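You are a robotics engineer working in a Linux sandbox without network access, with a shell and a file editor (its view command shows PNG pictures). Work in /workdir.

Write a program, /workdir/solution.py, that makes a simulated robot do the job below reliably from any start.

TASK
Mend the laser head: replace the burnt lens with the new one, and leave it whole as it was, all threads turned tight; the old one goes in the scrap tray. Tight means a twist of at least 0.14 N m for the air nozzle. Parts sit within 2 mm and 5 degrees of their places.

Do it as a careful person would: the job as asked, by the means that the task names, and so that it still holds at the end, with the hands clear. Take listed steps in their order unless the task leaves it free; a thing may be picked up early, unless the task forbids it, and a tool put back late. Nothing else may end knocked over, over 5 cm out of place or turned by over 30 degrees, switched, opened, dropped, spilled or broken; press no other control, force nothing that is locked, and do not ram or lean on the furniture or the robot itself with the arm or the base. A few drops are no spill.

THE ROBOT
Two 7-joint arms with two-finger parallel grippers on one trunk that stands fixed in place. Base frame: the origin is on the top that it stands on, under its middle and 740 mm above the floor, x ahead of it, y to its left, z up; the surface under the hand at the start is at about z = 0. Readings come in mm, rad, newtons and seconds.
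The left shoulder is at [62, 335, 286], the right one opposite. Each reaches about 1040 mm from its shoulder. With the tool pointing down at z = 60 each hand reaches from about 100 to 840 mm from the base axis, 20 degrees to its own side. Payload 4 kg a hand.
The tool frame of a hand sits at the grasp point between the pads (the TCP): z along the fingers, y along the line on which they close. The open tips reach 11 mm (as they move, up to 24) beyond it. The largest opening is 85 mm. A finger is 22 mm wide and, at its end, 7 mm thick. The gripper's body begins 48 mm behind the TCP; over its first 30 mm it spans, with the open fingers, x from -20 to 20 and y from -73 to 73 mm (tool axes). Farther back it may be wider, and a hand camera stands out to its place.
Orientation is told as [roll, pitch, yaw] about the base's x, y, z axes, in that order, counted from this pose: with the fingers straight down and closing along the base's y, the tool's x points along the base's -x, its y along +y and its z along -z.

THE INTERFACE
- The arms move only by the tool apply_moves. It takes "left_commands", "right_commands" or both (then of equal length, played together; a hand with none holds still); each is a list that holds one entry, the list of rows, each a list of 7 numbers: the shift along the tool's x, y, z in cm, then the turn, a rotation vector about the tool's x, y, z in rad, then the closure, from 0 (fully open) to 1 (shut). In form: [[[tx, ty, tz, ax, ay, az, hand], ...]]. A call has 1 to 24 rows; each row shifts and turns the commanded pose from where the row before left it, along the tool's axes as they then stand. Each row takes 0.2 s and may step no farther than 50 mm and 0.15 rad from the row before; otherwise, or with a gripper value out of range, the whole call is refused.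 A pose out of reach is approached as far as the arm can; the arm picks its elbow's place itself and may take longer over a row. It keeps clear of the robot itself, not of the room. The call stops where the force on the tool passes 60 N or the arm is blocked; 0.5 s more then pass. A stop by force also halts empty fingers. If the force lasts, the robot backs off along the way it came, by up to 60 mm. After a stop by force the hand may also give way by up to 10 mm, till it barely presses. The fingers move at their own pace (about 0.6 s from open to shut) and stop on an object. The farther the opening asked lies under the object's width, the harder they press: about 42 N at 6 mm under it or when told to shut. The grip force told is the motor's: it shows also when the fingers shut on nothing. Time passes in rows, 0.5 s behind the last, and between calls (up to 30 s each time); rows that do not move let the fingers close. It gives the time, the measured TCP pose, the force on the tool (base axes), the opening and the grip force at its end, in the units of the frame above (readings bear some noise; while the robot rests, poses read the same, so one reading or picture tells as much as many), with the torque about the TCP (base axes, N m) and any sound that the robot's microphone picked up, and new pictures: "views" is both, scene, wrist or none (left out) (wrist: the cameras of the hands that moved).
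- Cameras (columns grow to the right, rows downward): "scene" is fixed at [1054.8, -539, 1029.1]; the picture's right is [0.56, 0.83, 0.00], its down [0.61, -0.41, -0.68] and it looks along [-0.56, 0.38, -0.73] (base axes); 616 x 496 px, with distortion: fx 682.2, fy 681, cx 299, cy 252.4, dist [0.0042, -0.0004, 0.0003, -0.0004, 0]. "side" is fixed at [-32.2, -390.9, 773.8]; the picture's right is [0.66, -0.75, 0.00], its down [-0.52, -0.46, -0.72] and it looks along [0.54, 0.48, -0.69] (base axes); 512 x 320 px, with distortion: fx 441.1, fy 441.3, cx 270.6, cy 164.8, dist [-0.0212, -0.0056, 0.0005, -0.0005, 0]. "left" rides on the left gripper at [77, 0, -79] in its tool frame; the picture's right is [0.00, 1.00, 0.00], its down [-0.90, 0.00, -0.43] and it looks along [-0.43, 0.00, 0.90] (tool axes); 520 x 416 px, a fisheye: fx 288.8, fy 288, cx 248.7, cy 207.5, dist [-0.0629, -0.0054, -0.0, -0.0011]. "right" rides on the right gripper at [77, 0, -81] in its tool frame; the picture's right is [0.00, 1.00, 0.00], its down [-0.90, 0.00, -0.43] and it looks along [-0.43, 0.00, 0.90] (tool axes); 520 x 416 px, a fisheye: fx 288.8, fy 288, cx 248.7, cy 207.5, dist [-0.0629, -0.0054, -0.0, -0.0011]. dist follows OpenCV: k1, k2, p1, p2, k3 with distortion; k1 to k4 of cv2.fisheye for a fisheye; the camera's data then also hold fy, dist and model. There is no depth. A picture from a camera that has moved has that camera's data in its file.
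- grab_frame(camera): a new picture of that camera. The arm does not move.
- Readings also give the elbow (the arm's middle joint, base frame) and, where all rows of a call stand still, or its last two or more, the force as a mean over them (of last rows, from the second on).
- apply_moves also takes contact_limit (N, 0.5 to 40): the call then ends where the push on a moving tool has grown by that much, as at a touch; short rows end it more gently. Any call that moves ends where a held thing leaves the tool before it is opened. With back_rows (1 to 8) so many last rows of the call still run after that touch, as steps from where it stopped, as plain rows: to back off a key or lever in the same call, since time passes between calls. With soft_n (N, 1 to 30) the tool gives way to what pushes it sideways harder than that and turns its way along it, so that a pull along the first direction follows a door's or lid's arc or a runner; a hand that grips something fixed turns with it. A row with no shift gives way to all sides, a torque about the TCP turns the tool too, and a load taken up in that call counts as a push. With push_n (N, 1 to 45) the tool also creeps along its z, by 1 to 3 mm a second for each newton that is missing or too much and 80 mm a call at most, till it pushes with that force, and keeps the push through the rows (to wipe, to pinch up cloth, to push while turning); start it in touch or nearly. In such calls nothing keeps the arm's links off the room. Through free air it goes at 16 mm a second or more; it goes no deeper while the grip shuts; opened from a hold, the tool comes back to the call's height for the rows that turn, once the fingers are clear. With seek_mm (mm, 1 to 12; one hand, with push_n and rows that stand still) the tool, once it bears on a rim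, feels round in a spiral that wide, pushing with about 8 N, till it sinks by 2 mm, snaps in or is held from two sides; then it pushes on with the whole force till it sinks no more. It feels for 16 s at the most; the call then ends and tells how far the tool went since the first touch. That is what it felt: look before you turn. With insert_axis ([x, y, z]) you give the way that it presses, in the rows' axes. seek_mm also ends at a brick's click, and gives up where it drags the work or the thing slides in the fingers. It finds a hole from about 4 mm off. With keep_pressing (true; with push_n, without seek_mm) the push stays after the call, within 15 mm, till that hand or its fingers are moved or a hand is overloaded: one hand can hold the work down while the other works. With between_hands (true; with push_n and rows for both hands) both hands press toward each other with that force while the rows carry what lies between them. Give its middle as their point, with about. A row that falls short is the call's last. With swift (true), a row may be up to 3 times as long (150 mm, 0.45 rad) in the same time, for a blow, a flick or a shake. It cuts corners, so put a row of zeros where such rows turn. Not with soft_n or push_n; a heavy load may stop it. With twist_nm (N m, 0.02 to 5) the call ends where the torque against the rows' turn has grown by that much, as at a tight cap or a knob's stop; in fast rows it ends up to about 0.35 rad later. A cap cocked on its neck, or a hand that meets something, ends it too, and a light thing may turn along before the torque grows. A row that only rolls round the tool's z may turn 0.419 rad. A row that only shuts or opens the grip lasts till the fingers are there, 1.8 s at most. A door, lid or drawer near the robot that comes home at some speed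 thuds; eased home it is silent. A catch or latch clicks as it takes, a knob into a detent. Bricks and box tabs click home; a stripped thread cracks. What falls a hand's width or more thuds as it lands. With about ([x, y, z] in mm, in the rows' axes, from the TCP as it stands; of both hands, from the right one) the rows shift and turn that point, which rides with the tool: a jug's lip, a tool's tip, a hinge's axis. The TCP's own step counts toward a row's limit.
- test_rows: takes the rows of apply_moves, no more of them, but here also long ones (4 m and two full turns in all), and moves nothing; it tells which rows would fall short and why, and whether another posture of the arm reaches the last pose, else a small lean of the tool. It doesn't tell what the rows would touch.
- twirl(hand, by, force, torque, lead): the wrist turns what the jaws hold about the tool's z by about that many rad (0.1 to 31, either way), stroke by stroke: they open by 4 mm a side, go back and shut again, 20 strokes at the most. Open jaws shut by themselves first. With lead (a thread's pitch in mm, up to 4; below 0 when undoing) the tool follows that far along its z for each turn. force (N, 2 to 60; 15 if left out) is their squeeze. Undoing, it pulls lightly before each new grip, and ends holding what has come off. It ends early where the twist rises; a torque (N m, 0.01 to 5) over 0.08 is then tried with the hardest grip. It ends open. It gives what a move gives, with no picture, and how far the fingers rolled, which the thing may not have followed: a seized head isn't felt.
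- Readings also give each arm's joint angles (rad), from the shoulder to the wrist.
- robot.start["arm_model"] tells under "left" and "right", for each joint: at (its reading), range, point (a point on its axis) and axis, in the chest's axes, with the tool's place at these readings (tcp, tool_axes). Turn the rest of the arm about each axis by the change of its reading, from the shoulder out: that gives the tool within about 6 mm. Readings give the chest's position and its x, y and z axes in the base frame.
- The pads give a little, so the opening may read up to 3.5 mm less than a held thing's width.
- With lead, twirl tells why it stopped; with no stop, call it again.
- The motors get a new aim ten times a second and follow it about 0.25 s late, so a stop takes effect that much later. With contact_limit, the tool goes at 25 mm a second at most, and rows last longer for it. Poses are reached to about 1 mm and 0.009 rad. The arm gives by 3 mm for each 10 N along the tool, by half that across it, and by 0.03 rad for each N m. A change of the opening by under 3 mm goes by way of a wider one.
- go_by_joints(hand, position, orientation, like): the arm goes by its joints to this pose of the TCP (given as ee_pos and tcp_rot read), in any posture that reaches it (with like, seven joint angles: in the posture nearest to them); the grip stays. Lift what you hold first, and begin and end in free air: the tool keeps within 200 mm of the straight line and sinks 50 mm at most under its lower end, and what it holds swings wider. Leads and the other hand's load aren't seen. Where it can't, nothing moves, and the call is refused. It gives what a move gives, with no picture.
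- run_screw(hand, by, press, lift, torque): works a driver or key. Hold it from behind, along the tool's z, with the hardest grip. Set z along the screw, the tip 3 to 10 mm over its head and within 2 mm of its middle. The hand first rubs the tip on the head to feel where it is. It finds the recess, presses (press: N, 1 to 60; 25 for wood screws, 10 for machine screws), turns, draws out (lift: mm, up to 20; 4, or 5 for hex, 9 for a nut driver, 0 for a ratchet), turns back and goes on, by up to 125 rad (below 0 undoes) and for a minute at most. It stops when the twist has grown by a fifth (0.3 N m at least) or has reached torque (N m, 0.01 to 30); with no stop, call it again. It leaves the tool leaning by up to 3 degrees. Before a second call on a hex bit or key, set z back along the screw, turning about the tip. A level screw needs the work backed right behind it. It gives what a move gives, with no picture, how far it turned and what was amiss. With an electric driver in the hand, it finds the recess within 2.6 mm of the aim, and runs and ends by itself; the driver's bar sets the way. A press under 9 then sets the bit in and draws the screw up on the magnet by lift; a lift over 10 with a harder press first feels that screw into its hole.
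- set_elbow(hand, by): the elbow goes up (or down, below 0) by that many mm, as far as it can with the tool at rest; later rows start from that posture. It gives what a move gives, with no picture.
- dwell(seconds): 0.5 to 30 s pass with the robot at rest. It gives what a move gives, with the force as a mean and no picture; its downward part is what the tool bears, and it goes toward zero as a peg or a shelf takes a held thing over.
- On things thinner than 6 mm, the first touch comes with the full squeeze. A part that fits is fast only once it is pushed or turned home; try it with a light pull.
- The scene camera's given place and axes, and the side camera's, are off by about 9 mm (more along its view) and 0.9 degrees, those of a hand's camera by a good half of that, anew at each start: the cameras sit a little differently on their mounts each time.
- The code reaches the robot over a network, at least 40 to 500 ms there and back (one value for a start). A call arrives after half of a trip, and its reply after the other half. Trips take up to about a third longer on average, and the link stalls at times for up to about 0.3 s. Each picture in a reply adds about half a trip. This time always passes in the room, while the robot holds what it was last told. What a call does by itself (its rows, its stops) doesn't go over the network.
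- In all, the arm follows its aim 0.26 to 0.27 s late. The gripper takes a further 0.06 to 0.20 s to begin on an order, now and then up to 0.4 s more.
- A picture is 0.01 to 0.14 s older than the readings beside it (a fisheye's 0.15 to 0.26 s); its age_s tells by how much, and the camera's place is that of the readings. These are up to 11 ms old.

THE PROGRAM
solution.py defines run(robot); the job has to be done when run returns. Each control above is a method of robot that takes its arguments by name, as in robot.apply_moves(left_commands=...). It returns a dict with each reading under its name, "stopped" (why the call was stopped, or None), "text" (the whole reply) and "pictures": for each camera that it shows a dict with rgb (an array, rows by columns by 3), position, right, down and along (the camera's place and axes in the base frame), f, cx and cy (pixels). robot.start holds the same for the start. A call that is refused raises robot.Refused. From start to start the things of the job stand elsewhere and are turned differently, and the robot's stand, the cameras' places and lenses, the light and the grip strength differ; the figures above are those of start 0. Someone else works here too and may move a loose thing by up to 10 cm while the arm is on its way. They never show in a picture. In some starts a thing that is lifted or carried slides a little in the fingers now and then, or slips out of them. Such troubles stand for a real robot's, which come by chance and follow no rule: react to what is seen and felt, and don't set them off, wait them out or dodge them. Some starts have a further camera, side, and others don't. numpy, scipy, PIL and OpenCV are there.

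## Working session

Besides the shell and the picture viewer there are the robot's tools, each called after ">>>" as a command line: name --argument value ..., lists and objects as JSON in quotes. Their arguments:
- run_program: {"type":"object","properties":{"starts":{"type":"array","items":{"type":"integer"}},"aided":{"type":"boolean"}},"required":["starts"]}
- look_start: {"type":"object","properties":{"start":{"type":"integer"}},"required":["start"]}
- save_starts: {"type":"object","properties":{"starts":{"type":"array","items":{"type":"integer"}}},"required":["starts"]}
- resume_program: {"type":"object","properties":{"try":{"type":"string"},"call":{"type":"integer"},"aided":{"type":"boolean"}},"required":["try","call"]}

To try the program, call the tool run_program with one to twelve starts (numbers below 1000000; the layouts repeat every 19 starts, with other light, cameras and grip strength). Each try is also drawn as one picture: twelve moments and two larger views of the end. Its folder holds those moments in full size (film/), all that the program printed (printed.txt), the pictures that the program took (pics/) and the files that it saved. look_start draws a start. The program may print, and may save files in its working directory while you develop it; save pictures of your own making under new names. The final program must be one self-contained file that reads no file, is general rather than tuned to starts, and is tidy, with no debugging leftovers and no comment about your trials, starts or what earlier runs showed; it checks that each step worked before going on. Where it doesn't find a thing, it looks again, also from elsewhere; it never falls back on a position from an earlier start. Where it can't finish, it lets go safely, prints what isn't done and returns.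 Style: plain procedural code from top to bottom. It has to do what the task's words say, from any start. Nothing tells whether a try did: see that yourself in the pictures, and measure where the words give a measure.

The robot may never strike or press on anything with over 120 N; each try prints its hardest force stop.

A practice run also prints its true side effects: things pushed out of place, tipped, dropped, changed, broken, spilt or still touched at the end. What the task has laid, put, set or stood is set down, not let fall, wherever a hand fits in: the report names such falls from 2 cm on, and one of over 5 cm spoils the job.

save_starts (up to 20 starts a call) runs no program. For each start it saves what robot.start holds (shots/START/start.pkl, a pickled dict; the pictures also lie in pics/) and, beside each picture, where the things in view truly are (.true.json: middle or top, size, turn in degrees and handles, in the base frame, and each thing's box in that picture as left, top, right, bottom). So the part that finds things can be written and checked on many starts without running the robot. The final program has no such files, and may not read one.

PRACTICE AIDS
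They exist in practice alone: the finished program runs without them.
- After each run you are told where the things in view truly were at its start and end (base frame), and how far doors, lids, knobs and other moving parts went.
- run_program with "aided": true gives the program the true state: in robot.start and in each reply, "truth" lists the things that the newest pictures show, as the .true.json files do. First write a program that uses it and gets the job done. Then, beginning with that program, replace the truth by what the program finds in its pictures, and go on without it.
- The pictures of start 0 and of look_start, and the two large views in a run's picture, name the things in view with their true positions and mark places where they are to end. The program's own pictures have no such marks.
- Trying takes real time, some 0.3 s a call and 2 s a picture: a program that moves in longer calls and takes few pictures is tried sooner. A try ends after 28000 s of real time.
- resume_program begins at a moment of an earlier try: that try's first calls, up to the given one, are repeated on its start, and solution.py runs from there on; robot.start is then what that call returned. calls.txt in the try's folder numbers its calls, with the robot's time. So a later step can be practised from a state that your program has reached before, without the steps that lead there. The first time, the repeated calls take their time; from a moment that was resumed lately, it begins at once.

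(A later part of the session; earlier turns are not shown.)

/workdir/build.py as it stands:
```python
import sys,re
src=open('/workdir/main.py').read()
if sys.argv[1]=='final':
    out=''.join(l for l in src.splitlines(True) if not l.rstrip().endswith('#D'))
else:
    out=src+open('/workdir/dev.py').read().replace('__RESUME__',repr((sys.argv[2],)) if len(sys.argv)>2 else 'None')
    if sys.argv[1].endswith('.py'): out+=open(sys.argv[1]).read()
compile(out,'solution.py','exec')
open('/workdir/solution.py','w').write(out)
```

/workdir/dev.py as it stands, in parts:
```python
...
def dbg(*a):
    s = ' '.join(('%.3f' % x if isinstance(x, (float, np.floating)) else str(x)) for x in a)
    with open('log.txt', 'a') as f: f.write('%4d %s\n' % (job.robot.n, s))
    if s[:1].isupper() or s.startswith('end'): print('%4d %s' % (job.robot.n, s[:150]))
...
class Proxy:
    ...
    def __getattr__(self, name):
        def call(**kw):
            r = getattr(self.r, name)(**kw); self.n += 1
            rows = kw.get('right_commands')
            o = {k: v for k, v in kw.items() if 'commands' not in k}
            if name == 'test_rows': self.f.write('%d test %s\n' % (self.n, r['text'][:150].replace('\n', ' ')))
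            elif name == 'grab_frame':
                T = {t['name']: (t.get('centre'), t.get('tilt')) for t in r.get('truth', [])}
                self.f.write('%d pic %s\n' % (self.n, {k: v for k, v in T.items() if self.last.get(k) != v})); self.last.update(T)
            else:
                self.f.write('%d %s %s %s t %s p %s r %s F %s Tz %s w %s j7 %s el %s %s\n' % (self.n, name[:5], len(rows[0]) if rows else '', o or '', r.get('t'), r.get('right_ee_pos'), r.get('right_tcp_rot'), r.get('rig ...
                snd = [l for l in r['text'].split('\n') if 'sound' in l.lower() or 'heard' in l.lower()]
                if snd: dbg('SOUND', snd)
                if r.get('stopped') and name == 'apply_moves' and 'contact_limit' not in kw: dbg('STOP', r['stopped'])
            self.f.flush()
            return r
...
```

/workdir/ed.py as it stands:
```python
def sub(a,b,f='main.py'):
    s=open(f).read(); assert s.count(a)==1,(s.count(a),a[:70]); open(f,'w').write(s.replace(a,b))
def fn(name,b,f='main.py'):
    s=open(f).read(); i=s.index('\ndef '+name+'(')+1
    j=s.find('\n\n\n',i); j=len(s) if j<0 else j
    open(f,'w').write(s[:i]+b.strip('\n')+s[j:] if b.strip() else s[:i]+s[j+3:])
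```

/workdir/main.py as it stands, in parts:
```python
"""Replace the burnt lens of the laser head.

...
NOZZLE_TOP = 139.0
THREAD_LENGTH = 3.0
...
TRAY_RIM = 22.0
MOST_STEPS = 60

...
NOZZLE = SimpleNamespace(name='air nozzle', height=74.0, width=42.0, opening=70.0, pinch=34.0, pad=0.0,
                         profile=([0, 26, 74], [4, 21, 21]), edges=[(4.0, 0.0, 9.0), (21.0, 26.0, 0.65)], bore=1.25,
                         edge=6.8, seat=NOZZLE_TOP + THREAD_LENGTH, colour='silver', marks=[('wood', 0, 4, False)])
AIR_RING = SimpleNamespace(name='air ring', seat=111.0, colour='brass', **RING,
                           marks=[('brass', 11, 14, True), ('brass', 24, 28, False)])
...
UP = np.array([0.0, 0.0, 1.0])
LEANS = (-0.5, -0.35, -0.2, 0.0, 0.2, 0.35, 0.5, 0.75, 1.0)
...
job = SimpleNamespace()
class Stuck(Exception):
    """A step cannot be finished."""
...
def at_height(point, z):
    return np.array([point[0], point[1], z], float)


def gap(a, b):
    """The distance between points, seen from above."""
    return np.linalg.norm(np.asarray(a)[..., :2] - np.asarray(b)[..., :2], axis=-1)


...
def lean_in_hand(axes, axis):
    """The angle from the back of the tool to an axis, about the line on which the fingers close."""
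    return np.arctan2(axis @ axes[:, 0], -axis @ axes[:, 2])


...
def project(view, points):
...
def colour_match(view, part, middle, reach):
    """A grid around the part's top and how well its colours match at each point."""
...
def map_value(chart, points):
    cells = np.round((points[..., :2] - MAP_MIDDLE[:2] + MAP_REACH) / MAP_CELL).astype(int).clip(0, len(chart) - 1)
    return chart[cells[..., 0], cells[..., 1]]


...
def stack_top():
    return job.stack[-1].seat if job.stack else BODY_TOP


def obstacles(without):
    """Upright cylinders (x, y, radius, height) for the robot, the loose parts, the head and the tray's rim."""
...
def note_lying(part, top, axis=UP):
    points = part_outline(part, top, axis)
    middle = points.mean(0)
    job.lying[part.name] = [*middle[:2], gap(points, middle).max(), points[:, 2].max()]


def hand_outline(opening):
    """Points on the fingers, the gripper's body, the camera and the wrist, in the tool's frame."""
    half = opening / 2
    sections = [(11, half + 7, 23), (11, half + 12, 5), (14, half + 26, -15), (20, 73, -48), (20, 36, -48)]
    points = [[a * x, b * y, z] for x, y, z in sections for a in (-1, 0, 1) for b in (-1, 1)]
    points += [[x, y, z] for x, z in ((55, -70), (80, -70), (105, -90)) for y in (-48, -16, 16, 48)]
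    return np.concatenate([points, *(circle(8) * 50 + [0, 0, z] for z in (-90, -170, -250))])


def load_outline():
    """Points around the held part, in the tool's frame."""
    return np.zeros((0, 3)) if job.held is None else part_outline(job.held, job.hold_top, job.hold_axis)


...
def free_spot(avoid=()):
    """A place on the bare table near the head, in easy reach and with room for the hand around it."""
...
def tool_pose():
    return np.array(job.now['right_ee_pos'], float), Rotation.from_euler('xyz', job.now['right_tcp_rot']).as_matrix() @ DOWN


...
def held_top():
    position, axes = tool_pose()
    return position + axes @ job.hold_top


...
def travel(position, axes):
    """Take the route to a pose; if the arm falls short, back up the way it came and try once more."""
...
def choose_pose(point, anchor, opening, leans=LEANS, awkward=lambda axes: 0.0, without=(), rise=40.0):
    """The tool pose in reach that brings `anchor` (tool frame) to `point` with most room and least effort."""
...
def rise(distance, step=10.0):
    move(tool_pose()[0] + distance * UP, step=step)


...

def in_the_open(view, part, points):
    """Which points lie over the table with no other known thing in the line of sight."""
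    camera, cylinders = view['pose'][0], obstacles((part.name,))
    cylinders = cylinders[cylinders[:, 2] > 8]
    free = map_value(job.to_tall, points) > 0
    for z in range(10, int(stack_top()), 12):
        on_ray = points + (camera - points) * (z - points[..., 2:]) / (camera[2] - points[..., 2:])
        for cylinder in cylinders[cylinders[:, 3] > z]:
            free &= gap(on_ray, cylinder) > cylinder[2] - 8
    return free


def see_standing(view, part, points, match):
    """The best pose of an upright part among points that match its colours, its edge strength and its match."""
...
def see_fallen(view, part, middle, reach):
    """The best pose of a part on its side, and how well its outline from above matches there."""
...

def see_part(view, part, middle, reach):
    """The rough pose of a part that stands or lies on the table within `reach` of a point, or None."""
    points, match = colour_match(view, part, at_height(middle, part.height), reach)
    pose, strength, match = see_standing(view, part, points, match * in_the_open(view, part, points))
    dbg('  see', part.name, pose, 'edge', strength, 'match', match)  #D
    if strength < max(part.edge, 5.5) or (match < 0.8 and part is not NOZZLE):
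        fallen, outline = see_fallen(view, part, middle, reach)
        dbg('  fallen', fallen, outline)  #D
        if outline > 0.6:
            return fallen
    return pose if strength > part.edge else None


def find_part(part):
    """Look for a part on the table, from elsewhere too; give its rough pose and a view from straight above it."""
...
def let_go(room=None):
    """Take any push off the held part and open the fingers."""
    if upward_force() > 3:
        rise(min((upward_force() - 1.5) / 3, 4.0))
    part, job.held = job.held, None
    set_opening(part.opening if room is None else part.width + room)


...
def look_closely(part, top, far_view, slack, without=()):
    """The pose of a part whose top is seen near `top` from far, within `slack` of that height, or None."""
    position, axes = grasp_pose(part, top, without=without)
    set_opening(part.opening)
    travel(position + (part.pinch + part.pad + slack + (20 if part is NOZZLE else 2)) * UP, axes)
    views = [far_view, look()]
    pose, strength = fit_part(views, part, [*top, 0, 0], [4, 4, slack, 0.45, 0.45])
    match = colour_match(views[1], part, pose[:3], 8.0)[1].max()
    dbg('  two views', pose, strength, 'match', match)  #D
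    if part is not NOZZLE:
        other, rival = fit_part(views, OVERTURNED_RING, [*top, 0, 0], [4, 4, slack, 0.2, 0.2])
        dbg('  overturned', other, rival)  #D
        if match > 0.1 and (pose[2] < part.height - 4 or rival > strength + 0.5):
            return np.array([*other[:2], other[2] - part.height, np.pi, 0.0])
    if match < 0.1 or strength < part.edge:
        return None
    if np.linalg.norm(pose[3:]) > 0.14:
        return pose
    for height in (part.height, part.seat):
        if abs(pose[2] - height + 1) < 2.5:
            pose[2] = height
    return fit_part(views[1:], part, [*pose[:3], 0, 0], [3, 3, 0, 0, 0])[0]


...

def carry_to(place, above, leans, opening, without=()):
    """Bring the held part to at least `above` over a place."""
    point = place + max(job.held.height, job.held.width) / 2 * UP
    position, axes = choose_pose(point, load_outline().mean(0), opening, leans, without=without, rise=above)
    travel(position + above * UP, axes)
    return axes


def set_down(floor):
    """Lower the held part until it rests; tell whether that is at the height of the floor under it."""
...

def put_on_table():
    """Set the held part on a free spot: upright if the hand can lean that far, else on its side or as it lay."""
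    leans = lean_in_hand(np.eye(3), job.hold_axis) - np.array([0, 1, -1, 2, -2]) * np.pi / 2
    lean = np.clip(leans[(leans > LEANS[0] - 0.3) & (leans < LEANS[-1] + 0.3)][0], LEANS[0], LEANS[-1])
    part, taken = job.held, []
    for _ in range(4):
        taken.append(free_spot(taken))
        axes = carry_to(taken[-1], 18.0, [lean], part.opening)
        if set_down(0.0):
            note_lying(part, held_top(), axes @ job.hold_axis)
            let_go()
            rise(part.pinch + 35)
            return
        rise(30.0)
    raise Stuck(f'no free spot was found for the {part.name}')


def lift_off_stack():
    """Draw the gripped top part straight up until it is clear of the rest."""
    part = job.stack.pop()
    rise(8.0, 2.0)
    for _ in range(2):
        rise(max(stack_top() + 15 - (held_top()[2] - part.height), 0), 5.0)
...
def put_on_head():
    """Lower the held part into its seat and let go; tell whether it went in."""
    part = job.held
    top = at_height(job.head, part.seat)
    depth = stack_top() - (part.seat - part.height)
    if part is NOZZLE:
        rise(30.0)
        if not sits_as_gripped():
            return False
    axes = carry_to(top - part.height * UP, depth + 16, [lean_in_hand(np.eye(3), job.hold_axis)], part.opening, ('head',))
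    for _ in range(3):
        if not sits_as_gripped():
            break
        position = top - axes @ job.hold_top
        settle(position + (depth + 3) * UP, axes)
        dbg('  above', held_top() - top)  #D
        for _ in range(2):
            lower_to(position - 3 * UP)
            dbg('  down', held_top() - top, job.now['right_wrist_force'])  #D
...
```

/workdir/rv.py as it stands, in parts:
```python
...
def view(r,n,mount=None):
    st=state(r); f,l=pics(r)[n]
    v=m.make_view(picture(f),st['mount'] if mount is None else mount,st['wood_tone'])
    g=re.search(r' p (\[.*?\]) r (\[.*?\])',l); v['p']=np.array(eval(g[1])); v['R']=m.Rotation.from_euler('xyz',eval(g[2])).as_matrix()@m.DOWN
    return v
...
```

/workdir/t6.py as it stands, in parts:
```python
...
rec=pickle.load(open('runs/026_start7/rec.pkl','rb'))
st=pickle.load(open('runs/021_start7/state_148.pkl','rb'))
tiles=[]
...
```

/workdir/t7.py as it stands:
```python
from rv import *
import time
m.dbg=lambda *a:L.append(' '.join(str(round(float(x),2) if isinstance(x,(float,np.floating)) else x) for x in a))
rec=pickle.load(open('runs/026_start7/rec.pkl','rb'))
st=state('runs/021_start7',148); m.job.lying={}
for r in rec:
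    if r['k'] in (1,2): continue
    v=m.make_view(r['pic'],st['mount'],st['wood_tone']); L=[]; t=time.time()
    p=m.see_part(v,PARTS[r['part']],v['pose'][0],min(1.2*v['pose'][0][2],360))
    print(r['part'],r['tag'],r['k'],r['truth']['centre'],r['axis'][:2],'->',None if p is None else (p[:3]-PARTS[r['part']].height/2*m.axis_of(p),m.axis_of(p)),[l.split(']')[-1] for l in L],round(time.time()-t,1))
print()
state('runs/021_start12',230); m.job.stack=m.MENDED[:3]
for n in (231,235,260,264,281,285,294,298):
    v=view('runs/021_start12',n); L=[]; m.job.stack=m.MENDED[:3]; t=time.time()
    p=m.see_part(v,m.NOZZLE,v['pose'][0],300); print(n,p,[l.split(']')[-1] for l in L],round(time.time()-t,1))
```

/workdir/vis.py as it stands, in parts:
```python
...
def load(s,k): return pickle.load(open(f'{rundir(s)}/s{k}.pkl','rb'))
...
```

```bash
cd /workdir && cat > e4.py <<'EOF'
from ed import *
fn('in_the_open', '''
def in_the_open(view, part, points):
    """Which points lie over the table with neither the hand nor another known thing in the line of sight."""
    camera, cylinders = view['pose'][0], obstacles((part.name,))
    right, down = np.moveaxis((project(view, points) - [view['cx'], view['cy']]) / view['f'], -1, 0)
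    free = (down < 0.03) | (np.abs(right) > 0.38 + 1.3 * down)
    for z in range(0, int(stack_top()), 12):
        on_ray = points + (camera - points) * (z - points[..., 2:]) / (camera[2] - points[..., 2:])
        free &= map_value(job.to_tall, on_ray) > 0
        for cylinder in cylinders[(cylinders[:, 2] > 8) & (cylinders[:, 3] > z)]:
            free &= gap(on_ray, cylinder) > cylinder[2] - 8
    return free
''')
fn('see_part', '''
def see_part(view, part, middle, reach):
    """The rough pose of a part that stands or lies on the table within `reach` of a point, or None."""
    points, match = colour_match(view, part, at_height(middle, part.height), reach)
    pose, strength, match = see_standing(view, part, points, match * in_the_open(view, part, points))
    dbg('  see', part.name, pose, 'edge', strength, 'match', match)  #D
    certainty = strength / 12 if part is NOZZLE else match
    if certainty < 0.8:
        fallen, outline = see_fallen(view, part, middle, reach)
        dbg('  fallen', fallen, outline)  #D
        if outline > max(certainty, 0.62):
            return fallen
    return pose if strength > part.edge else None
''')
sub("""edge=6.8, seat=NOZZLE_TOP + THREAD_LENGTH, colour='silver', marks=[('wood', 0, 4, False)])""",
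"""edge=6.8, seat=NOZZLE_TOP + THREAD_LENGTH, colour='silver',
                         marks=[('wood', 0, 4, False), ('wood', 30, 36, True)])""")
EOF
python e4.py; python t7.py 2>&1 | sed 's/array//g' | cut -c1-170; cat t4.py | head -n 40
```

```text
air nozzle side 0 [204.0, 149.0, 21.0] [ 0.17 -0.98] -> (([205.11, 153.14,  21.  ]), ([ 0.17, -0.98,  0.  ])) [' edge 7.2 match 0.95', ' 0.85'] 2.7
air nozzle side 3 [204.0, 149.0, 21.0] [ 0.17 -0.98] -> (([204.78, 151.43,  21.  ]), ([ 0.17, -0.98,  0.  ])) [' edge 8.05 match 0.85', ' 0.88'] 3.3
new lens side 0 [332.0, 55.0, 15.0] [-0.5   0.86] -> (([331.23,  54.35,  15.  ]), ([-0.5 ,  0.87,  0.  ])) ['  see new lens None edge 0.0 match 0.0', ' 0.85'] 1.9
new lens side 3 [332.0, 55.0, 15.0] [-0.5   0.86] -> (([331.79,  55.98,  15.  ]), ([-0.5 ,  0.87,  0.  ])) ['  see new lens None edge 0.0 match 0.0', ' 0.86'] 2.3
spacer side 0 [360.0, -41.0, 15.0] [-0. -1.] -> (([360.31, -41.46,  15.  ]), ([-0., -1.,  0.])) [' edge 5.44 match 0.53', ' 0.84'] 2.4
spacer side 3 [360.0, -41.0, 15.0] [-0. -1.] -> (([360.5 , -40.36,  15.  ]), ([-0., -1.,  0.])) [' edge 6.51 match 0.49', ' 0.82'] 3.5
air ring side 0 [452.0, -92.0, 15.0] [-0.34 -0.94] -> (([452.2 , -91.73,  15.  ]), ([-0.34, -0.94,  0.  ])) [' edge 4.56 match 0.57', ' 0.89'] 2.5
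air ring side 3 [452.0, -92.0, 15.0] [-0.34 -0.94] -> (([451.34, -91.09,  15.  ]), ([-0.34, -0.94,  0.  ])) [' edge 5.67 match 0.59', ' 0.88'] 2.8
new lens down 0 [332.0, 124.0, 9.0] [ 0.03 -0.06] -> (([334.21, 121.98,   8.5 ]), ([0., 0., 1.])) [' edge 4.91 match 1.0'] 1.0
new lens down 3 [332.0, 124.0, 9.0] [ 0.03 -0.06] -> (([334.03, 122.01,   8.5 ]), ([0., 0., 1.])) [' edge 4.97 match 1.0'] 1.2
spacer down 0 [363.0, -36.0, 9.0] [ 0.03 -0.06] -> (([363.14, -34.41,   8.5 ]), ([0., 0., 1.])) [' edge 5.3 match 0.96'] 0.9
spacer down 3 [363.0, -36.0, 9.0] [ 0.03 -0.06] -> (([365.01, -34.4 ,   8.5 ]), ([0., 0., 1.])) [' edge 6.31 match 0.94'] 1.1
air ring down 0 [330.0, -103.0, 9.0] [-0.   -0.07] -> (([ 329.49, -102.34,    8.5 ]), ([0., 0., 1.])) [' edge 4.64 match 1.0'] 1.0
air ring down 3 [330.0, -103.0, 9.0] [-0.   -0.07] -> (([329.11, -99.2 ,   8.5 ]), ([0., 0., 1.])) [' edge 5.55 match 0.98'] 1.1

231 [ 505.03 -155.8    74.      0.      0.  ] [' edge 10.57 match 1.0'] 1.0
235 [ 504.85 -155.74   74.      0.      0.  ] [' edge 8.87 match 1.0', ' 0.61'] 2.7
260 [ 507.24 -140.93   74.      0.      0.  ] [' edge 10.84 match 0.95'] 1.5
264 None [' edge 6.34 match 0.66', ' 0.58'] 3.2
281 [584.41 -95.9   74.     0.     0.  ] [' edge 9.53 match 0.66', ' 0.64'] 3.3
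285 [ 436.81 -105.47   74.      0.      0.  ] [' edge 10.47 match 1.0'] 1.3
294 [ 436.96 -105.78   74.      0.      0.  ] [' edge 11.59 match 0.99'] 1.1
298 [ 436.93 -105.69   74.      0.      0.  ] [' edge 10.53 match 1.0'] 1.2
import main as m, numpy as np, time, pickle
from vis import load, truth, save
np.set_printoptions(precision=2,suppress=True,linewidth=200)
m.dbg=lambda *a:print('    ',*[round(float(x),2) if isinstance(x,(float,np.floating)) else x for x in a]) if V else None
m.dbg_map=lambda:None
import sys; V=len(sys.argv)>1
ims=[]
for s in (map(int,sys.argv[1:]) if V else range(19)):
    T=truth(s); H=np.array(T['air nozzle']['centre']); H[2]=139
    vs=[m.make_view(load(s,0)[0])]; vs+=[m.make_view(load(s,k)[0],wood=vs[0]['wood tone']) for k in range(1,9)]
    t=time.time()
    st=pickle.load(open(f'shots/{s}/start.pkl','rb'))
    c0=m.best_cell(*m.head_likeness([m.make_view(p) for p in st['pictures'].values()],m.MAP_MIDDLE,420))
    c=m.best_cell(*m.head_likeness([vs[0],vs[3]],c0[0],44))
    tip,mount,err=m.calibrate([vs[i] for i in (3,4,5,6,7,8,1)],m.at_height(c[0],139))
    vars(m.job).update(bare=np.zeros(m.map_points().shape[:2],bool),head=tip,tray=None,lying={},held=None)
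    m.survey([dict(v,pose=m.camera_pose(v,mount)) for v in [vs[i] for i in (0,3,4,6,7,8)]])
    print(s,m.gap(c0[0],H).round(),m.gap(c[0],H).round(),tip[:2]-H[:2],mount[:3],round(err,2),'lens',m.job.lying.get('new lens',np.zeros(3))[:2]-T['new lens']['centre'][:2],'tray',None if m.job.tray is None else m.job.tray.mean(0)[:2].round(),round(time.time()-t,1))
    im=np.stack([m.job.bare*255,(m.job.to_tall>0)*255,m.job.bare*255],-1).astype(np.uint8)
    for n in 'abc':
        p=m.free_spot(); m.job.lying[n]=m.at_height(p,74 if n=='a' else 17)
    for n,p in list(m.job.lying.items())+[('h',tip)]:
        i=((p[:2]-m.MAP_MIDDLE[:2]+m.MAP_REACH)/4).astype(int); im[i[0]-3:i[0]+4,i[1]-3:i[1]+4]=(255,0,0) if len(n)==1 and n!='h' else (0,0,255)
    ims.append(im[::-1,::-1])
save(ims,5)
```

```bash
cd /workdir && python - <<'EOF'
from ed import *
sub("""    pose, strength, match = see_standing(view, part, points, match * in_the_open(view, part, points))
    dbg('  see'""", """    match *= in_the_open(view, part, points) & (gap(points, job.head) > (60 if part is NOZZLE else 30))
    pose, strength, match = see_standing(view, part, points, match)
    dbg('  see'""")
import pickle, numpy as np
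st=pickle.load(open('runs/021_start7/state_148.pkl','rb'))
st['lying']={'air nozzle':[204,149,42,42],'new lens':[332,124,15,17],'spacer':[363,-36,15,17],'air ring':[330,-103,15,17],'burnt lens':[253,-17,15,21]}
st.update(stack=[],undone=6*np.pi,scrapped=True,tight=False,in_doubt=False,lost=None,missing=[],misses=0,n=408,closure=0.43)
pickle.dump(st,open('s_fallen.pkl','wb'))
EOF
tail -n 2 runs/026_start7/calls.txt; python build.py dev /workdir/s_fallen.pkl
```

```text
407 578.8 s grab_frame
408 578.9 s grab_frame
```

>>> resume_program --try "026_start7" --call 408 --aided true

```text
start 7: the program ran to its end; ended at 2039 s after 1148 calls; force stops 0; side effects: none; picture: runs/027_start7/film.png
truly, at the start (base frame, mm): new lens middle [381.0, 208.0, 9.0], turned 123.0 degrees; air nozzle middle [287.0, 228.0, 102.0], turned -96.0 degrees; head scrap top [253.0, -19.0, 4.0], turned -36.0 degrees; leaflet middle [546.0, 248.0, 133.0], turned -96.0 degrees; scrap tray middle [253.0, -19.0, 11.0], turned -36.0 degrees
truly, at the end (base frame, mm): new lens middle [287.0, 229.0, 79.0], turned 92.0 degrees; spacer ring middle [332.0, 124.0, 15.0], turned -152.0 degrees; air ring middle [330.0, -103.0, 9.0], turned 54.0 degrees; air nozzle middle [204.0, 149.0, 21.0], turned 10.0 degrees; burnt lens middle [253.0, -17.0, 13.0], turned -16.0 degrees; head scrap top [253.0, -19.0, 4.0], turned -36.0 degrees; scrap tray middle [253.0, -19.0, 11.0], turned -36.0 degrees; leaflet middle [547.0, 250.0, 133.0], turned -96.0 degrees
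Not done: fit the spacer; fit the air ring; fit the air nozzle; turn the air nozzle tight.
1556 end t 2039.200 real 1265
```

```bash
cd /workdir && grep -v "pose \|==" runs/027_start7/log.txt | cut -c1-135 | head -n 75
```

```text
 412   see new lens [332.22 124.28  17.     0.     0.  ] edge 5.154 match 0.989
 412   tray [260.29  -8.56] [ 75.6  108.93] 52.125 6432.000
 417   two views [332.1  124.1   12.13   0.04  -0.01] 7.529 match 0.195
 417   overturned [332.   124.67  17.31  -0.02  -0.03] 8.168
 424   grip new lens 30.000 22.400 hold [-11.84   0.    26.15] -2.142 [0.0, 0.7, -0.7]
 429   set down -1.017 1.000
 435   see new lens [318.76 243.45  17.     0.     0.  ] edge 5.290 match 0.166
 435   fallen [340.77 128.68  15.    -1.01   1.2 ] 0.858
 444   grip new lens 29.800 19.100 hold [ 4.58  0.   18.35] 1.367 [-0.1, 0.0, 0.6]
 449   set down -0.315 0.000
 455   see new lens [317.78 245.22  17.     0.     0.  ] edge 5.921 match 0.160
 455   fallen [339.03 118.86  15.     1.36   0.79] 0.887
 464   grip new lens 29.700 22.300 hold [-2.75  0.   14.83] -0.569 [0.4, 0.5, -0.4]
 469   set down 0.447 1.300
 475   see new lens [331.98 124.38  17.     0.     0.  ] edge 6.786 match 1.000
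 480   two views [331.88 124.49  15.76  -0.01  -0.03] 7.183 match 0.992
 480   overturned [331.72 124.59  20.54  -0.03  -0.08] 7.063
 484   grip new lens 29.700 18.700 hold [ 0.02  0.   14.4 ] 0.000 [-0.7, 0.2, 0.2]
 489   hold new lens [ 0.02  0.   14.4 ] shift [-0.5   0.59  0.  ] lean -0.090 edge 8.705
 493   above [-0.38 -0.22  7.8 ]
 495   down [-0.32  0.7   0.  ] [-0.1, -0.1, 0.7]
 499   is_at new lens [0.53 0.57 0.  ] edge 8.829 colour 1.000
 503   see spacer [365.24 -32.81  17.     0.     0.  ] edge 5.185 match 0.930
 508   two views [363.27 -35.53  12.18   0.05   0.04] 7.309 match 0.998
 508   overturned [363.09 -35.29  17.51   0.02   0.02] 8.320
 519   grip spacer 30.000 23.000 hold [-11.83   0.    26.85] -2.138 [0.8, 0.0, -0.4]
 525   set down -0.234 0.700
 531   see spacer [334.24 130.61  17.     0.     0.  ] edge 4.907 match 0.545
 531   fallen [329.62 135.46  15.    -1.36  -0.79] 0.878
 538   grip spacer 29.800 19.100 hold [-4.4  -0.   18.09] -1.376 [-0.1, -0.2, 0.2]
 543   set down -0.203 0.200
 549   see spacer [332.47 127.35  17.     0.     0.  ] edge 4.855 match 0.530
 549   fallen [329.22 132.2   15.    -1.36  -0.79] 0.876
 557   grip spacer 29.800 22.800 hold [-4.25 -0.   17.5 ] -1.372 [0.0, 0.4, 0.0]
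 562   set down -0.400 0.500
 568   see spacer [329.48 126.45  17.     0.     0.  ] edge 5.090 match 0.506
 568   fallen [326.46 131.31  15.    -1.36  -0.79] 0.855
 575   grip spacer 30.000 18.500 hold [-4.59 -0.   18.46] -1.376 [0.3, 0.4, 0.0]
 580   set down -1.102 0.300
 586   see spacer [328.27 129.19  17.     0.     0.  ] edge 5.218 match 0.532
 586   fallen [326.58 130.47  15.    -1.36  -0.79] 0.873
 596   grip spacer 29.600 22.600 hold [-4.3 -0.  17.9] -1.363 [0.3, 0.2, 1.1]
 601   set down -0.180 -0.400
 607   see spacer [333.84 127.85  17.     0.     0.  ] edge 5.014 match 0.546
 607   fallen [330.62 132.71  15.    -1.36  -0.79] 0.889
 615   grip spacer 30.000 18.800 hold [-4.16  0.   18.44] -1.371 [-0.1, -0.6, 0.4]
 620   set down -1.000 -0.400
 626   see spacer [331.07 125.23  17.     0.     0.  ] edge 5.116 match 0.527
 626   fallen [326.33 130.09  15.    -1.36  -0.79] 0.866
 633   grip spacer 30.000 18.100 hold [-3.88 -0.   17.88] -1.368 [-0.3, 0.2, -0.1]
 638   set down -0.299 0.400
 644   see spacer [328.2  124.96  17.     0.     0.  ] edge 4.959 match 0.525
 644   fallen [324.95 131.31  15.    -1.36  -0.79] 0.871
 651   grip spacer 30.000 22.500 hold [-4.22  0.   17.71] -1.375 [-0.6, 0.1, -0.2]
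 656   set down -0.598 1.700
 662   see spacer [323.2  125.19  17.     0.     0.  ] edge 4.923 match 0.517
 662   fallen [323.78 127.75  15.    -1.36  -0.79] 0.865
 670   grip spacer 29.600 22.600 hold [-4.3  -0.   18.31] -1.374 [0.3, 0.2, 0.7]
 675   set down -0.303 -0.300
 681   see spacer [335.15 128.23  17.     0.     0.  ] edge 4.901 match 0.539
 681   fallen [332.42 133.09  15.    -1.36  -0.79] 0.884
 689   grip spacer 30.200 18.800 hold [-4.24 -0.   18.73] -1.365 [-0.4, -0.7, -0.3]
 694   set down -0.532 0.800
 700   see spacer [331.34 126.41  17.     0.     0.  ] edge 4.991 match 0.526
 700   fallen [326.61 131.27  15.    -1.36  -0.79] 0.885
 707   grip spacer 29.800 18.300 hold [-4.78  0.   18.21] -1.370 [-0.3, 0.1, -0.1]
 712   set down 0.105 0.100
 718   see spacer [334.92 127.68  17.     0.     0.  ] edge 4.996 match 0.547
 718   fallen [331.67 132.54  15.    -1.36  -0.79] 0.893
 725   grip spacer 29.300 21.700 hold [-4.59  0.   18.66] -1.377 [0.0, 0.6, 0.6]
 730   set down -0.303 -0.200
 736   see spacer [334.52 126.57  17.     0.     0.  ] edge 5.060 match 0.520
 736   fallen [329.78 131.43  15.    -1.36  -0.79] 0.884
 743   grip spacer 29.900 18.800 hold [-4.36 -0.   19.22] -1.372 [-0.2, 0.2, -0.3]
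 748   set down 0.000 0.600
```

```bash
cd /workdir && grep -n "leaflet" runs/027_start7/trace.txt | sed "s/.*\([0-9][0-9][0-9]\) pic.*'leaflet'/\1 leaflet/" | cut -c1-70 | head -n 5; awk '$1>=417 && $1<=475' runs/027_start7/log.txt | grep pose | cut -c1-120; python - <<'EOF'
import re
for l in open('/workdir/runs/027_start7/trace.txt'):
    g=re.search(r' F (\[.*?\]).* el (\S+)',l)
    if g:
        F=eval(g[1])
        if max(map(abs,F))>4 or float(g[2])<400: print(l[:170].strip())
EOF
grep -c test runs/027_start7/trace.txt; grep "would fall" runs/027_start7/trace.txt | cut -c1-110 | head -n 6
```

```text
412 leaflet: ([547.0, 250.0, 133.0], 0)}
 418   pose [342.27 112.42  24.68] yaw -0.873 tilt [0.77 0.64] cost 191.190 rank 0
 426   pose [320.93 114.71  31.68] yaw 0.698 tilt [ 0.32 -0.38] cost 20.782 rank 0
 432   pose [385.9 169.2 170. ] yaw 0.698 tilt [ 0. -0.] cost 0.002 rank 0
 436   pose [340.21 128.22  33.62] yaw -2.443 tilt [-0.13  0.15] cost 110.835 rank 0
 446   pose [335.87 117.3   33.9 ] yaw 2.094 tilt [0.18 0.1 ] cost 10.359 rank 0
 452   pose [297.68 183.82 170.  ] yaw 2.094 tilt [ 0. -0.] cost 0.001 rank 0
 456   pose [344.78 108.92  25.27] yaw -1.047 tilt [0.87 0.5 ] cost 84.630 rank 0
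 466   pose [325.16 118.26  35.17] yaw 0.698 tilt [ 0.32 -0.38] cost 22.982 rank 0
 472   pose [386.12 169.44 170.  ] yaw 0.698 tilt [ 0. -0.] cost 0.001 rank 0
420 apply 18  t 595.6 p [342.1, 111.8, 62.9] r [0.0, 1.0, -0.874] F [-0.2, 0.2, -0.8] Tz 0.02 w 48.1 j7 1.262 el 274.0
421 apply 1  t 596.4 p [341.8, 112.0, 62.8] r [-0.001, 1.0, -0.877] F [-0.2, 0.4, 0.5] Tz -0.04 w 48.1 j7 1.262 el 275.2
422 apply 8 {'contact_limit': 6.0} t 598.6 p [342.7, 113.2, 24.6] r [-0.003, 1.0, -0.878] F [0.6, -0.5, 0.7] Tz -0.01 w 48.1 j7 1.309 el 252.6
423 apply 1  t 599.4 p [342.0, 112.6, 24.6] r [-0.001, 1.0, -0.866] F [0.1, -0.6, -0.9] Tz 0.02 w 48.1 j7 1.318 el 251.0
424 apply 1  t 601.0 p [341.9, 112.6, 24.4] r [-0.002, 1.0, -0.867] F [0.0, 0.7, -0.7] Tz 0.0 w 30.0 j7 1.318 el 251.0
425 apply 3  t 602.2 p [342.2, 112.8, 49.6] r [-0.002, 0.998, -0.867] F [-0.2, 0.6, 0.1] Tz 0.02 w 30.0 j7 1.292 el 269.1
459 apply 11  t 660.7 p [346.5, 107.2, 62.7] r [0.005, 1.0, -1.037] F [1.4, 0.7, -0.5] Tz 0.04 w 48.1 j7 1.189 el 311.1
460 apply 1  t 661.5 p [344.3, 110.5, 61.7] r [-0.009, 0.995, -1.058] F [0.1, -0.2, 0.2] Tz -0.01 w 48.1 j7 1.171 el 317.2
461 apply 1  t 662.3 p [345.3, 108.7, 62.8] r [0.005, 1.0, -1.045] F [0.2, -0.2, -0.5] Tz 0.01 w 48.1 j7 1.178 el 315.2
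462 apply 8 {'contact_limit': 6.0} t 664.5 p [343.6, 109.9, 24.5] r [0.004, 1.0, -1.047] F [-1.2, -0.2, -0.5] Tz 0.01 w 48.1 j7 1.218 el 286.4
463 apply 1  t 665.3 p [344.4, 109.2, 25.4] r [0.004, 1.003, -1.04] F [-0.7, -0.2, 0.8] Tz 0.0 w 48.1 j7 1.229 el 286.0
464 apply 1  t 667.0 p [343.8, 108.9, 25.3] r [0.002, 1.002, -1.042] F [0.4, 0.5, -0.4] Tz 0.02 w 29.7 j7 1.227 el 286.0
465 apply 3  t 668.2 p [344.5, 107.9, 50.9] r [0.002, 1.002, -1.042] F [-0.2, -0.7, 0.0] Tz 0.0 w 29.7 j7 1.18 el 301.2
182
```

```bash
cd /workdir && cat > e5.py <<'EOF'
from ed import *
fn('carry_to', '''
def carry_to(place, above, leans, opening, **wishes):
    """Bring the held part to at least `above` over a place; give the tool's axes there."""
    point = place + max(job.held.height, job.held.width) / 2 * UP
    position, axes = choose_pose(point, load_outline().mean(0), opening, leans, rise=above, **wishes)
    travel(position + above * UP, axes)
    return axes
''')
fn('put_on_table', '''
def put_on_table():
    """Set the held part on a free spot: upright if the hand can lean that far, else pointing another way."""
    leans = lean_in_hand(np.eye(3), job.hold_axis) - np.array([0, 1, -1, 2, -2]) * np.pi / 2
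    choice = np.argmax((leans > LEANS[0] - 0.3) & (leans < LEANS[-1] + 0.3))
    lean = np.clip(leans[choice], LEANS[0], LEANS[-1])
    part, across, taken = job.held, tool_pose()[1][:, 1], []

    def awkward(axes):
        return 50 * np.linalg.norm(axes[:, 0] * [1, 1, 0] - across) if choice else 0.0

    for _ in range(4):
        taken.append(free_spot(taken))
        axes = carry_to(taken[-1], 18.0, [lean], part.opening, awkward=awkward)
        if set_down(0.0):
            note_lying(part, held_top(), axes @ job.hold_axis)
            let_go()
            rise(part.pinch + 35)
            return
        rise(30.0)
    raise Stuck(f'no free spot was found for the {part.name}')
''')
sub("""    axes = carry_to(top - part.height * UP, depth + 16, [lean_in_hand(np.eye(3), job.hold_axis)], part.opening, ('head',))
""", """    lean = lean_in_hand(np.eye(3), job.hold_axis)
    axes = carry_to(top - part.height * UP, depth + 16, [lean], part.opening, without=('head',))
""")
sub("""        if match > 0.1 and (pose[2] < part.height - 4 or rival > strength + 0.5):""",
    """        if rival > 5.5 and rival - strength + 0.3 * (part.height - 4 - pose[2]) > 0:""")
sub("for z in (-90, -170, -250))])", "for z in (-90, -170, -250, -330))])")
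sub("MOST_STEPS = 60", "MOST_STEPS = 45")
EOF
python e5.py && python build.py dev && cat > summ.py <<'EOF'
import sys,glob,re
for d in sorted(glob.glob('runs/%s_*'%sys.argv[1])):
    try: L=open(d+'/log.txt').read().split('\n')
    except: continue
    T=open(d+'/trace.txt').read().split('\n')
    F=[(max(map(abs,eval(g[1]))),l.split()[0]) for l in T if (g:=re.search(r' F (\[.*?\])',l))]
    el=min(float(g[1]) for l in T if (g:=re.search(r' el (\S+)',l)))
    print(d[5:],'maxF',max(F),'elbow',el,'steps',sum('==' in l for l in L),[l.split('undone')[1] for l in L if ' undone ' in l], [l[5:] for l in L if l[5:8]=='end'])
EOF
sed -i "s/if r.get('stopped') and name == 'apply_moves' and 'contact_limit' not in kw:/if r.get('stopped') and name == 'apply_moves' and 'contact_limit' not in kw and 'twist_nm' not in kw:/; s/s\[:150\]/s[:110]/" dev.py && python build.py dev
```

```text
(no output)
```

>>> run_program --starts '[11,18,12,10,8,13,6,3,0,1,2,4]' --aided true

```text
start 11: the program ran to its end; ended at 325 s after 196 calls; force stops 0; side effects: none; picture: runs/028_start11/film.png
truly, at the start (base frame, mm): new lens middle [606.0, -51.0, 11.0], turned -56.0 degrees; air nozzle middle [472.0, -63.0, 102.0], turned -6.0 degrees; head scrap top [742.0, -116.0, 4.0], turned -6.0 degrees; leaflet middle [417.0, 188.0, 133.0], turned -14.0 degrees
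truly, at the end (base frame, mm): new lens middle [606.0, -51.0, 11.0], turned -56.0 degrees; spacer ring middle [369.0, -11.0, 9.0], turned -6.0 degrees; air ring middle [493.0, -175.0, 9.0], turned -47.0 degrees; air nozzle middle [373.0, -122.0, 37.0], turned -16.0 degrees; burnt lens middle [569.0, -167.0, 9.0], turned -8.0 degrees; head scrap top [742.0, -116.0, 4.0], turned -6.0 degrees; scrap tray middle [742.0, -116.0, 11.0], turned -6.0 degrees; leaflet middle [417.0, 188.0, 133.0], turned -14.0 degrees
Could not put the burnt lens in the scrap tray: the scrap tray was not found.
Not done: put the burnt lens in the scrap tray; fit the new lens; fit the spacer; fit the air ring; fit the air nozzle; turn the air nozzle tight.
 196 end t 324.800 real 318

start 18: the program ran to its end; ended at 505 s after 308 calls; force stops 0; side effects: none; picture: runs/028_start18/film.png
truly, at the start (base frame, mm): new lens middle [37.0, -113.0, 9.0], turned 157.0 degrees; air nozzle middle [237.0, 28.0, 102.0], turned -96.0 degrees; head scrap top [127.0, -168.0, 4.0], turned -77.0 degrees; leaflet middle [517.0, -71.0, 133.0], turned -98.0 degrees
truly, at the end (base frame, mm): new lens middle [237.0, 29.0, 79.0], turned 157.0 degrees; air nozzle middle [237.0, 28.0, 102.0], turned -69.0 degrees; burnt lens middle [125.0, -169.0, 13.0], turned 145.0 degrees; head scrap top [127.0, -168.0, 4.0], turned -77.0 degrees; scrap tray middle [127.0, -168.0, 11.0], turned -77.0 degrees; leaflet middle [517.0, -71.0, 133.0], turned -98.0 degrees
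The laser head is mended.
 308 end t 504.800 real 496

start 12: the program ran to its end; ended at 535 s after 369 calls; force stops 0; side effects: none; picture: runs/028_start12/film.png
truly, at the start (base frame, mm): new lens middle [497.0, -17.0, 9.0], turned 127.0 degrees; air nozzle middle [572.0, -63.0, 102.0], turned -6.0 degrees; head scrap top [842.0, -116.0, 4.0], turned -6.0 degrees; leaflet middle [624.0, 182.0, 133.0], turned -16.0 degrees
truly, at the end (base frame, mm): new lens middle [572.0, -62.0, 79.0], turned 97.0 degrees; air nozzle middle [572.0, -63.0, 102.0], turned -22.0 degrees; burnt lens middle [846.0, -112.0, 13.0], turned -57.0 degrees; head scrap top [842.0, -116.0, 4.0], turned -6.0 degrees; leaflet middle [624.0, 182.0, 133.0], turned -16.0 degrees; scrap tray middle [842.0, -116.0, 11.0], turned -6.0 degrees
The laser head is mended.
 369 end t 535.400 real 539

start 10: the program ran to its end; ended at 553 s after 345 calls; force stops 0; side effects: none; picture: runs/028_start10/film.png
truly, at the start (base frame, mm): new lens middle [223.0, 15.0, 13.0], turned -52.0 degrees; air nozzle middle [287.0, 178.0, 102.0], turned -96.0 degrees; head scrap top [233.0, -92.0, 4.0], turned -96.0 degrees; leaflet middle [509.0, 112.0, 133.0], turned -90.0 degrees; scrap tray middle [233.0, -92.0, 11.0], turned -96.0 degrees
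truly, at the end (base frame, mm): new lens middle [287.0, 178.0, 79.0], turned 65.0 degrees; air nozzle middle [287.0, 178.0, 102.0], turned -32.0 degrees; burnt lens middle [233.0, -94.0, 13.0], turned -57.0 degrees; head scrap top [233.0, -92.0, 4.0], turned -96.0 degrees; leaflet middle [509.0, 112.0, 133.0], turned -90.0 degrees; scrap tray middle [233.0, -92.0, 11.0], turned -96.0 degrees
The laser head is mended.
 345 end t 552.700 real 530

start 8: the program ran to its end; ended at 271 s after 178 calls; force stops 0; side effects: none; picture: runs/028_start8/film.png
truly, at the start (base frame, mm): new lens middle [90.0, -60.0, 9.0], turned 92.0 degrees; air nozzle middle [237.0, 128.0, 102.0], turned -96.0 degrees; head scrap top [127.0, 79.0, 4.0], turned 145.0 degrees; leaflet middle [485.0, 150.0, 133.0], turned -92.0 degrees; scrap tray middle [127.0, 79.0, 11.0], turned 145.0 degrees
truly, at the end (base frame, mm): new lens middle [90.0, -60.0, 9.0], turned 92.0 degrees; spacer ring middle [238.0, 130.0, 91.0], turned -96.0 degrees; air ring middle [282.0, 229.0, 49.0], turned -96.0 degrees; air nozzle middle [299.0, 197.0, 20.0], turned -160.0 degrees; burnt lens middle [238.0, 129.0, 79.0], turned -96.0 degrees; head scrap top [127.0, 79.0, 4.0], turned 145.0 degrees; leaflet middle [485.0, 150.0, 133.0], turned -92.0 degrees; scrap tray middle [127.0, 79.0, 11.0], turned 145.0 degrees
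 113 SOUND ['heard: thud']
 113 STOP stopped in row 13 (right hand): the held thing left the tool; the commanded pose is now the measured one
 113 SLIPPED air nozzle [281.2 236.8  57.6] 33.300
 113 MISHAP take the air nozzle off
 119 ON HEAD air nozzle [248.82 120.19 160.     0.     0.  ] 7.079 0.656
 133 MISHAP see where the parts are
 139 ON HEAD air nozzle [249.27 119.61 160.     0.     0.  ] 7.264 0.674
 148 ON HEAD air ring [238.15 128.83 115.     0.     0.  ] 5.258 0.962
 161 TRAVEL SHORT [279.73 236.32  57.3 ] [278.8 240.4  72.1] None
 164 TRAVEL SHORT [279.73 236.32  57.3 ] [279.6 240.1  72.2] None
Could not see where the parts are: the arm did not get where it should.
 168 TRAVEL SHORT [279.73 236.32  57.3 ] [281.5 240.8  72. ] None
 171 TRAVEL SHORT [279.73 236.32  57.3 ] [277.5 246.8  71.1] None
Not done: see where the parts are; take the spacer off; take the burnt lens off; put the burnt lens in the scrap tray; fit the new lens; fit the spacer; fit the air ring; fit the air nozzle; turn the air nozzle tight.
 178 end t 271.100 real 271

start 13: the program ran to its end; ended at 528 s after 314 calls; force stops 0; side effects: none; picture: runs/028_start13/film.png
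truly, at the start (base frame, mm): new lens middle [643.0, -19.0, 9.0], turned 80.0 degrees; air nozzle middle [472.0, -63.0, 102.0], turned -6.0 degrees; head scrap top [742.0, -116.0, 4.0], turned -6.0 degrees; leaflet middle [535.0, 136.0, 133.0], turned -6.0 degrees
truly, at the end (base frame, mm): new lens middle [471.0, -62.0, 79.0], turned 80.0 degrees; air nozzle middle [472.0, -63.0, 102.0], turned -69.0 degrees; burnt lens middle [745.0, -115.0, 13.0], turned 34.0 degrees; head scrap top [742.0, -116.0, 4.0], turned -6.0 degrees; leaflet middle [535.0, 136.0, 133.0], turned -6.0 degrees; scrap tray middle [742.0, -116.0, 11.0], turned -6.0 degrees
The laser head is mended.
 314 end t 527.700 real 522

start 6: the program ran to its end; ended at 514 s after 313 calls; force stops 0; side effects: none; picture: runs/028_start6/film.png
truly, at the start (base frame, mm): new lens middle [217.0, 138.0, 9.0], turned 120.0 degrees; air nozzle middle [237.0, 28.0, 102.0], turned -96.0 degrees; head scrap top [131.0, -173.0, 4.0], turned -57.0 degrees; leaflet middle [498.0, 23.0, 133.0], turned -90.0 degrees; scrap tray middle [131.0, -173.0, 11.0], turned -57.0 degrees
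truly, at the end (base frame, mm): new lens middle [237.0, 28.0, 79.0], turned 121.0 degrees; air nozzle middle [237.0, 28.0, 102.0], turned -175.0 degrees; burnt lens middle [126.0, -176.0, 13.0], turned -116.0 degrees; head scrap top [131.0, -173.0, 4.0], turned -57.0 degrees; leaflet middle [498.0, 23.0, 133.0], turned -90.0 degrees; scrap tray middle [131.0, -173.0, 11.0], turned -57.0 degrees
The laser head is mended.
 313 end t 514.000 real 539

start 3: the program ran to its end; ended at 613 s after 371 calls; force stops 0; side effects: none; picture: runs/028_start3/film.png
truly, at the start (base frame, mm): new lens middle [350.0, 171.0, 9.0], turned 30.0 degrees; air nozzle middle [287.0, 178.0, 102.0], turned -96.0 degrees; head scrap top [233.0, -92.0, 4.0], turned -96.0 degrees; leaflet middle [499.0, 120.0, 133.0], turned -88.0 degrees; scrap tray middle [233.0, -92.0, 11.0], turned -96.0 degrees
truly, at the end (base frame, mm): new lens middle [287.0, 179.0, 79.0], turned 31.0 degrees; air nozzle middle [287.0, 178.0, 102.0], turned -37.0 degrees; burnt lens middle [235.0, -94.0, 13.0], turned -56.0 degrees; head scrap top [233.0, -92.0, 4.0], turned -96.0 degrees; leaflet middle [499.0, 120.0, 133.0], turned -88.0 degrees; scrap tray middle [233.0, -92.0, 11.0], turned -96.0 degrees
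  85 SLID air nozzle [ 0.38 -0.07 -0.  ] 0.055 12.180 [ -0.72  -0.1  -33.4 ] [ 0.02  0.02 -1.  ]
 126 SOUND ['heard: thud']
 126 STOP stopped in row 12 (right hand): the held thing left the tool; the commanded pose is now the measured one
 126 SLIPPED spacer [347.7 -84.9 136.1] 21.300
 126 MISHAP take the spacer off
 132 ON HEAD spacer None 0.000 0.000
 136 ON HEAD burnt lens [288.11 178.12  91.     0.     0.  ] 4.548 0.835
 155 TRAVEL SHORT [292.89  -7.66 170.  ] [293.  -13.4 165.7] None
The laser head is mended.
 371 end t 613.100 real 615

start 0: the program ran to its end; ended at 528 s after 309 calls; force stops 0; side effects: none; picture: runs/028_start0/film.png
truly, at the start (base frame, mm): new lens middle [492.0, 23.0, 9.0], turned 71.0 degrees; air nozzle middle [322.0, -13.0, 102.0], turned -6.0 degrees; head scrap top [592.0, -66.0, 4.0], turned -6.0 degrees; leaflet middle [335.0, 197.0, 133.0], turned -2.0 degrees; scrap tray middle [592.0, -66.0, 11.0], turned -6.0 degrees
truly, at the end (base frame, mm): new lens middle [322.0, -13.0, 79.0], turned 71.0 degrees; air nozzle middle [322.0, -13.0, 102.0], turned -33.0 degrees; burnt lens middle [592.0, -67.0, 13.0], turned -6.0 degrees; head scrap top [592.0, -66.0, 4.0], turned -6.0 degrees; leaflet middle [335.0, 197.0, 133.0], turned -2.0 degrees; scrap tray middle [592.0, -66.0, 11.0], turned -6.0 degrees
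The laser head is mended.
 309 end t 527.600 real 524

start 1: the program ran to its end; ended at 532 s after 310 calls; force stops 0; side effects: none; picture: runs/028_start1/film.png
truly, at the start (base frame, mm): new lens middle [341.0, 183.0, 9.0], turned 138.0 degrees; air nozzle middle [237.0, 228.0, 102.0], turned -96.0 degrees; head scrap top [183.0, -42.0, 4.0], turned -96.0 degrees; leaflet middle [521.0, 139.0, 133.0], turned -97.0 degrees; scrap tray middle [183.0, -42.0, 11.0], turned -96.0 degrees
truly, at the end (base frame, mm): new lens middle [237.0, 228.0, 79.0], turned 140.0 degrees; air nozzle middle [237.0, 228.0, 102.0], turned -142.0 degrees; burnt lens middle [182.0, -42.0, 13.0], turned -135.0 degrees; head scrap top [183.0, -42.0, 4.0], turned -96.0 degrees; leaflet middle [521.0, 139.0, 133.0], turned -97.0 degrees; scrap tray middle [183.0, -42.0, 11.0], turned -96.0 degrees
The laser head is mended.
 310 end t 531.900 real 543

start 2: the program ran to its end; ended at 653 s after 442 calls; force stops 0; side effects: none; picture: runs/028_start2/film.png
truly, at the start (base frame, mm): new lens middle [211.0, 145.0, 9.0], turned 141.0 degrees; air nozzle middle [337.0, 178.0, 102.0], turned -96.0 degrees; head scrap top [283.0, -92.0, 4.0], turned -96.0 degrees; leaflet middle [559.0, 246.0, 133.0], turned -112.0 degrees; scrap tray middle [283.0, -92.0, 11.0], turned -96.0 degrees
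truly, at the end (base frame, mm): new lens middle [337.0, 178.0, 79.0], turned 126.0 degrees; air nozzle middle [337.0, 178.0, 102.0], turned -67.0 degrees; burnt lens middle [283.0, -92.0, 13.0], turned -86.0 degrees; head scrap top [283.0, -92.0, 4.0], turned -96.0 degrees; leaflet middle [559.0, 246.0, 133.0], turned -112.0 degrees; scrap tray middle [283.0, -92.0, 11.0], turned -96.0 degrees
The laser head is mended.
 442 end t 653.000 real 649

start 4: the program ran to its end; ended at 729 s after 414 calls; force stops 0; side effects: none; picture: runs/028_start4/film.png
truly, at the start (base frame, mm): new lens middle [487.0, 46.0, 9.0], turned 150.0 degrees; air nozzle middle [322.0, -13.0, 102.0], turned -6.0 degrees; head scrap top [592.0, -67.0, 4.0], turned -6.0 degrees; leaflet middle [469.0, 222.0, 133.0], turned 1.0 degrees; scrap tray middle [592.0, -67.0, 11.0], turned -6.0 degrees
truly, at the end (base frame, mm): new lens middle [321.0, -13.0, 79.0], turned 148.0 degrees; air nozzle middle [322.0, -13.0, 102.0], turned -49.0 degrees; burnt lens middle [591.0, -66.0, 13.0], turned 35.0 degrees; head scrap top [592.0, -67.0, 4.0], turned -6.0 degrees; leaflet middle [469.0, 222.0, 133.0], turned 1.0 degrees; scrap tray middle [592.0, -67.0, 11.0], turned -6.0 degrees
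  90 SLID air nozzle [-1.91  0.06 -0.01] -0.068 11.640 [ -0.01  -0.08 -35.08] [ 0.01 -0.01 -1.  ]
 281 SLID air nozzle [ 7.56  0.27 -0.01] -0.196 11.855 [-2.61  0.42 -6.26] [-0.01 -0.   -1.  ]
 306 STOP stopped in row 7 (right hand): the held thing left the tool; the commanded pose is now the measured one
 306 SLIPPED air nozzle [341.1 -58.3 167.7] 35.600
 306 MISHAP fit the air nozzle
 312 ON HEAD air nozzle [325.87  -0.95 160.     0.     0.  ] 8.182 0.714
 321 ON HEAD air ring [321.16 -12.88 115.     0.     0.  ] 5.882 0.962
 367 SEEK air nozzle [ 0.03  0.02 -0.8 ] [-3.7, -1.2, 3.6]  about the tool's z of: [2.793, -5.585]
the right tool w
The laser head is mended.
 414 end t 728.400 real 697
```

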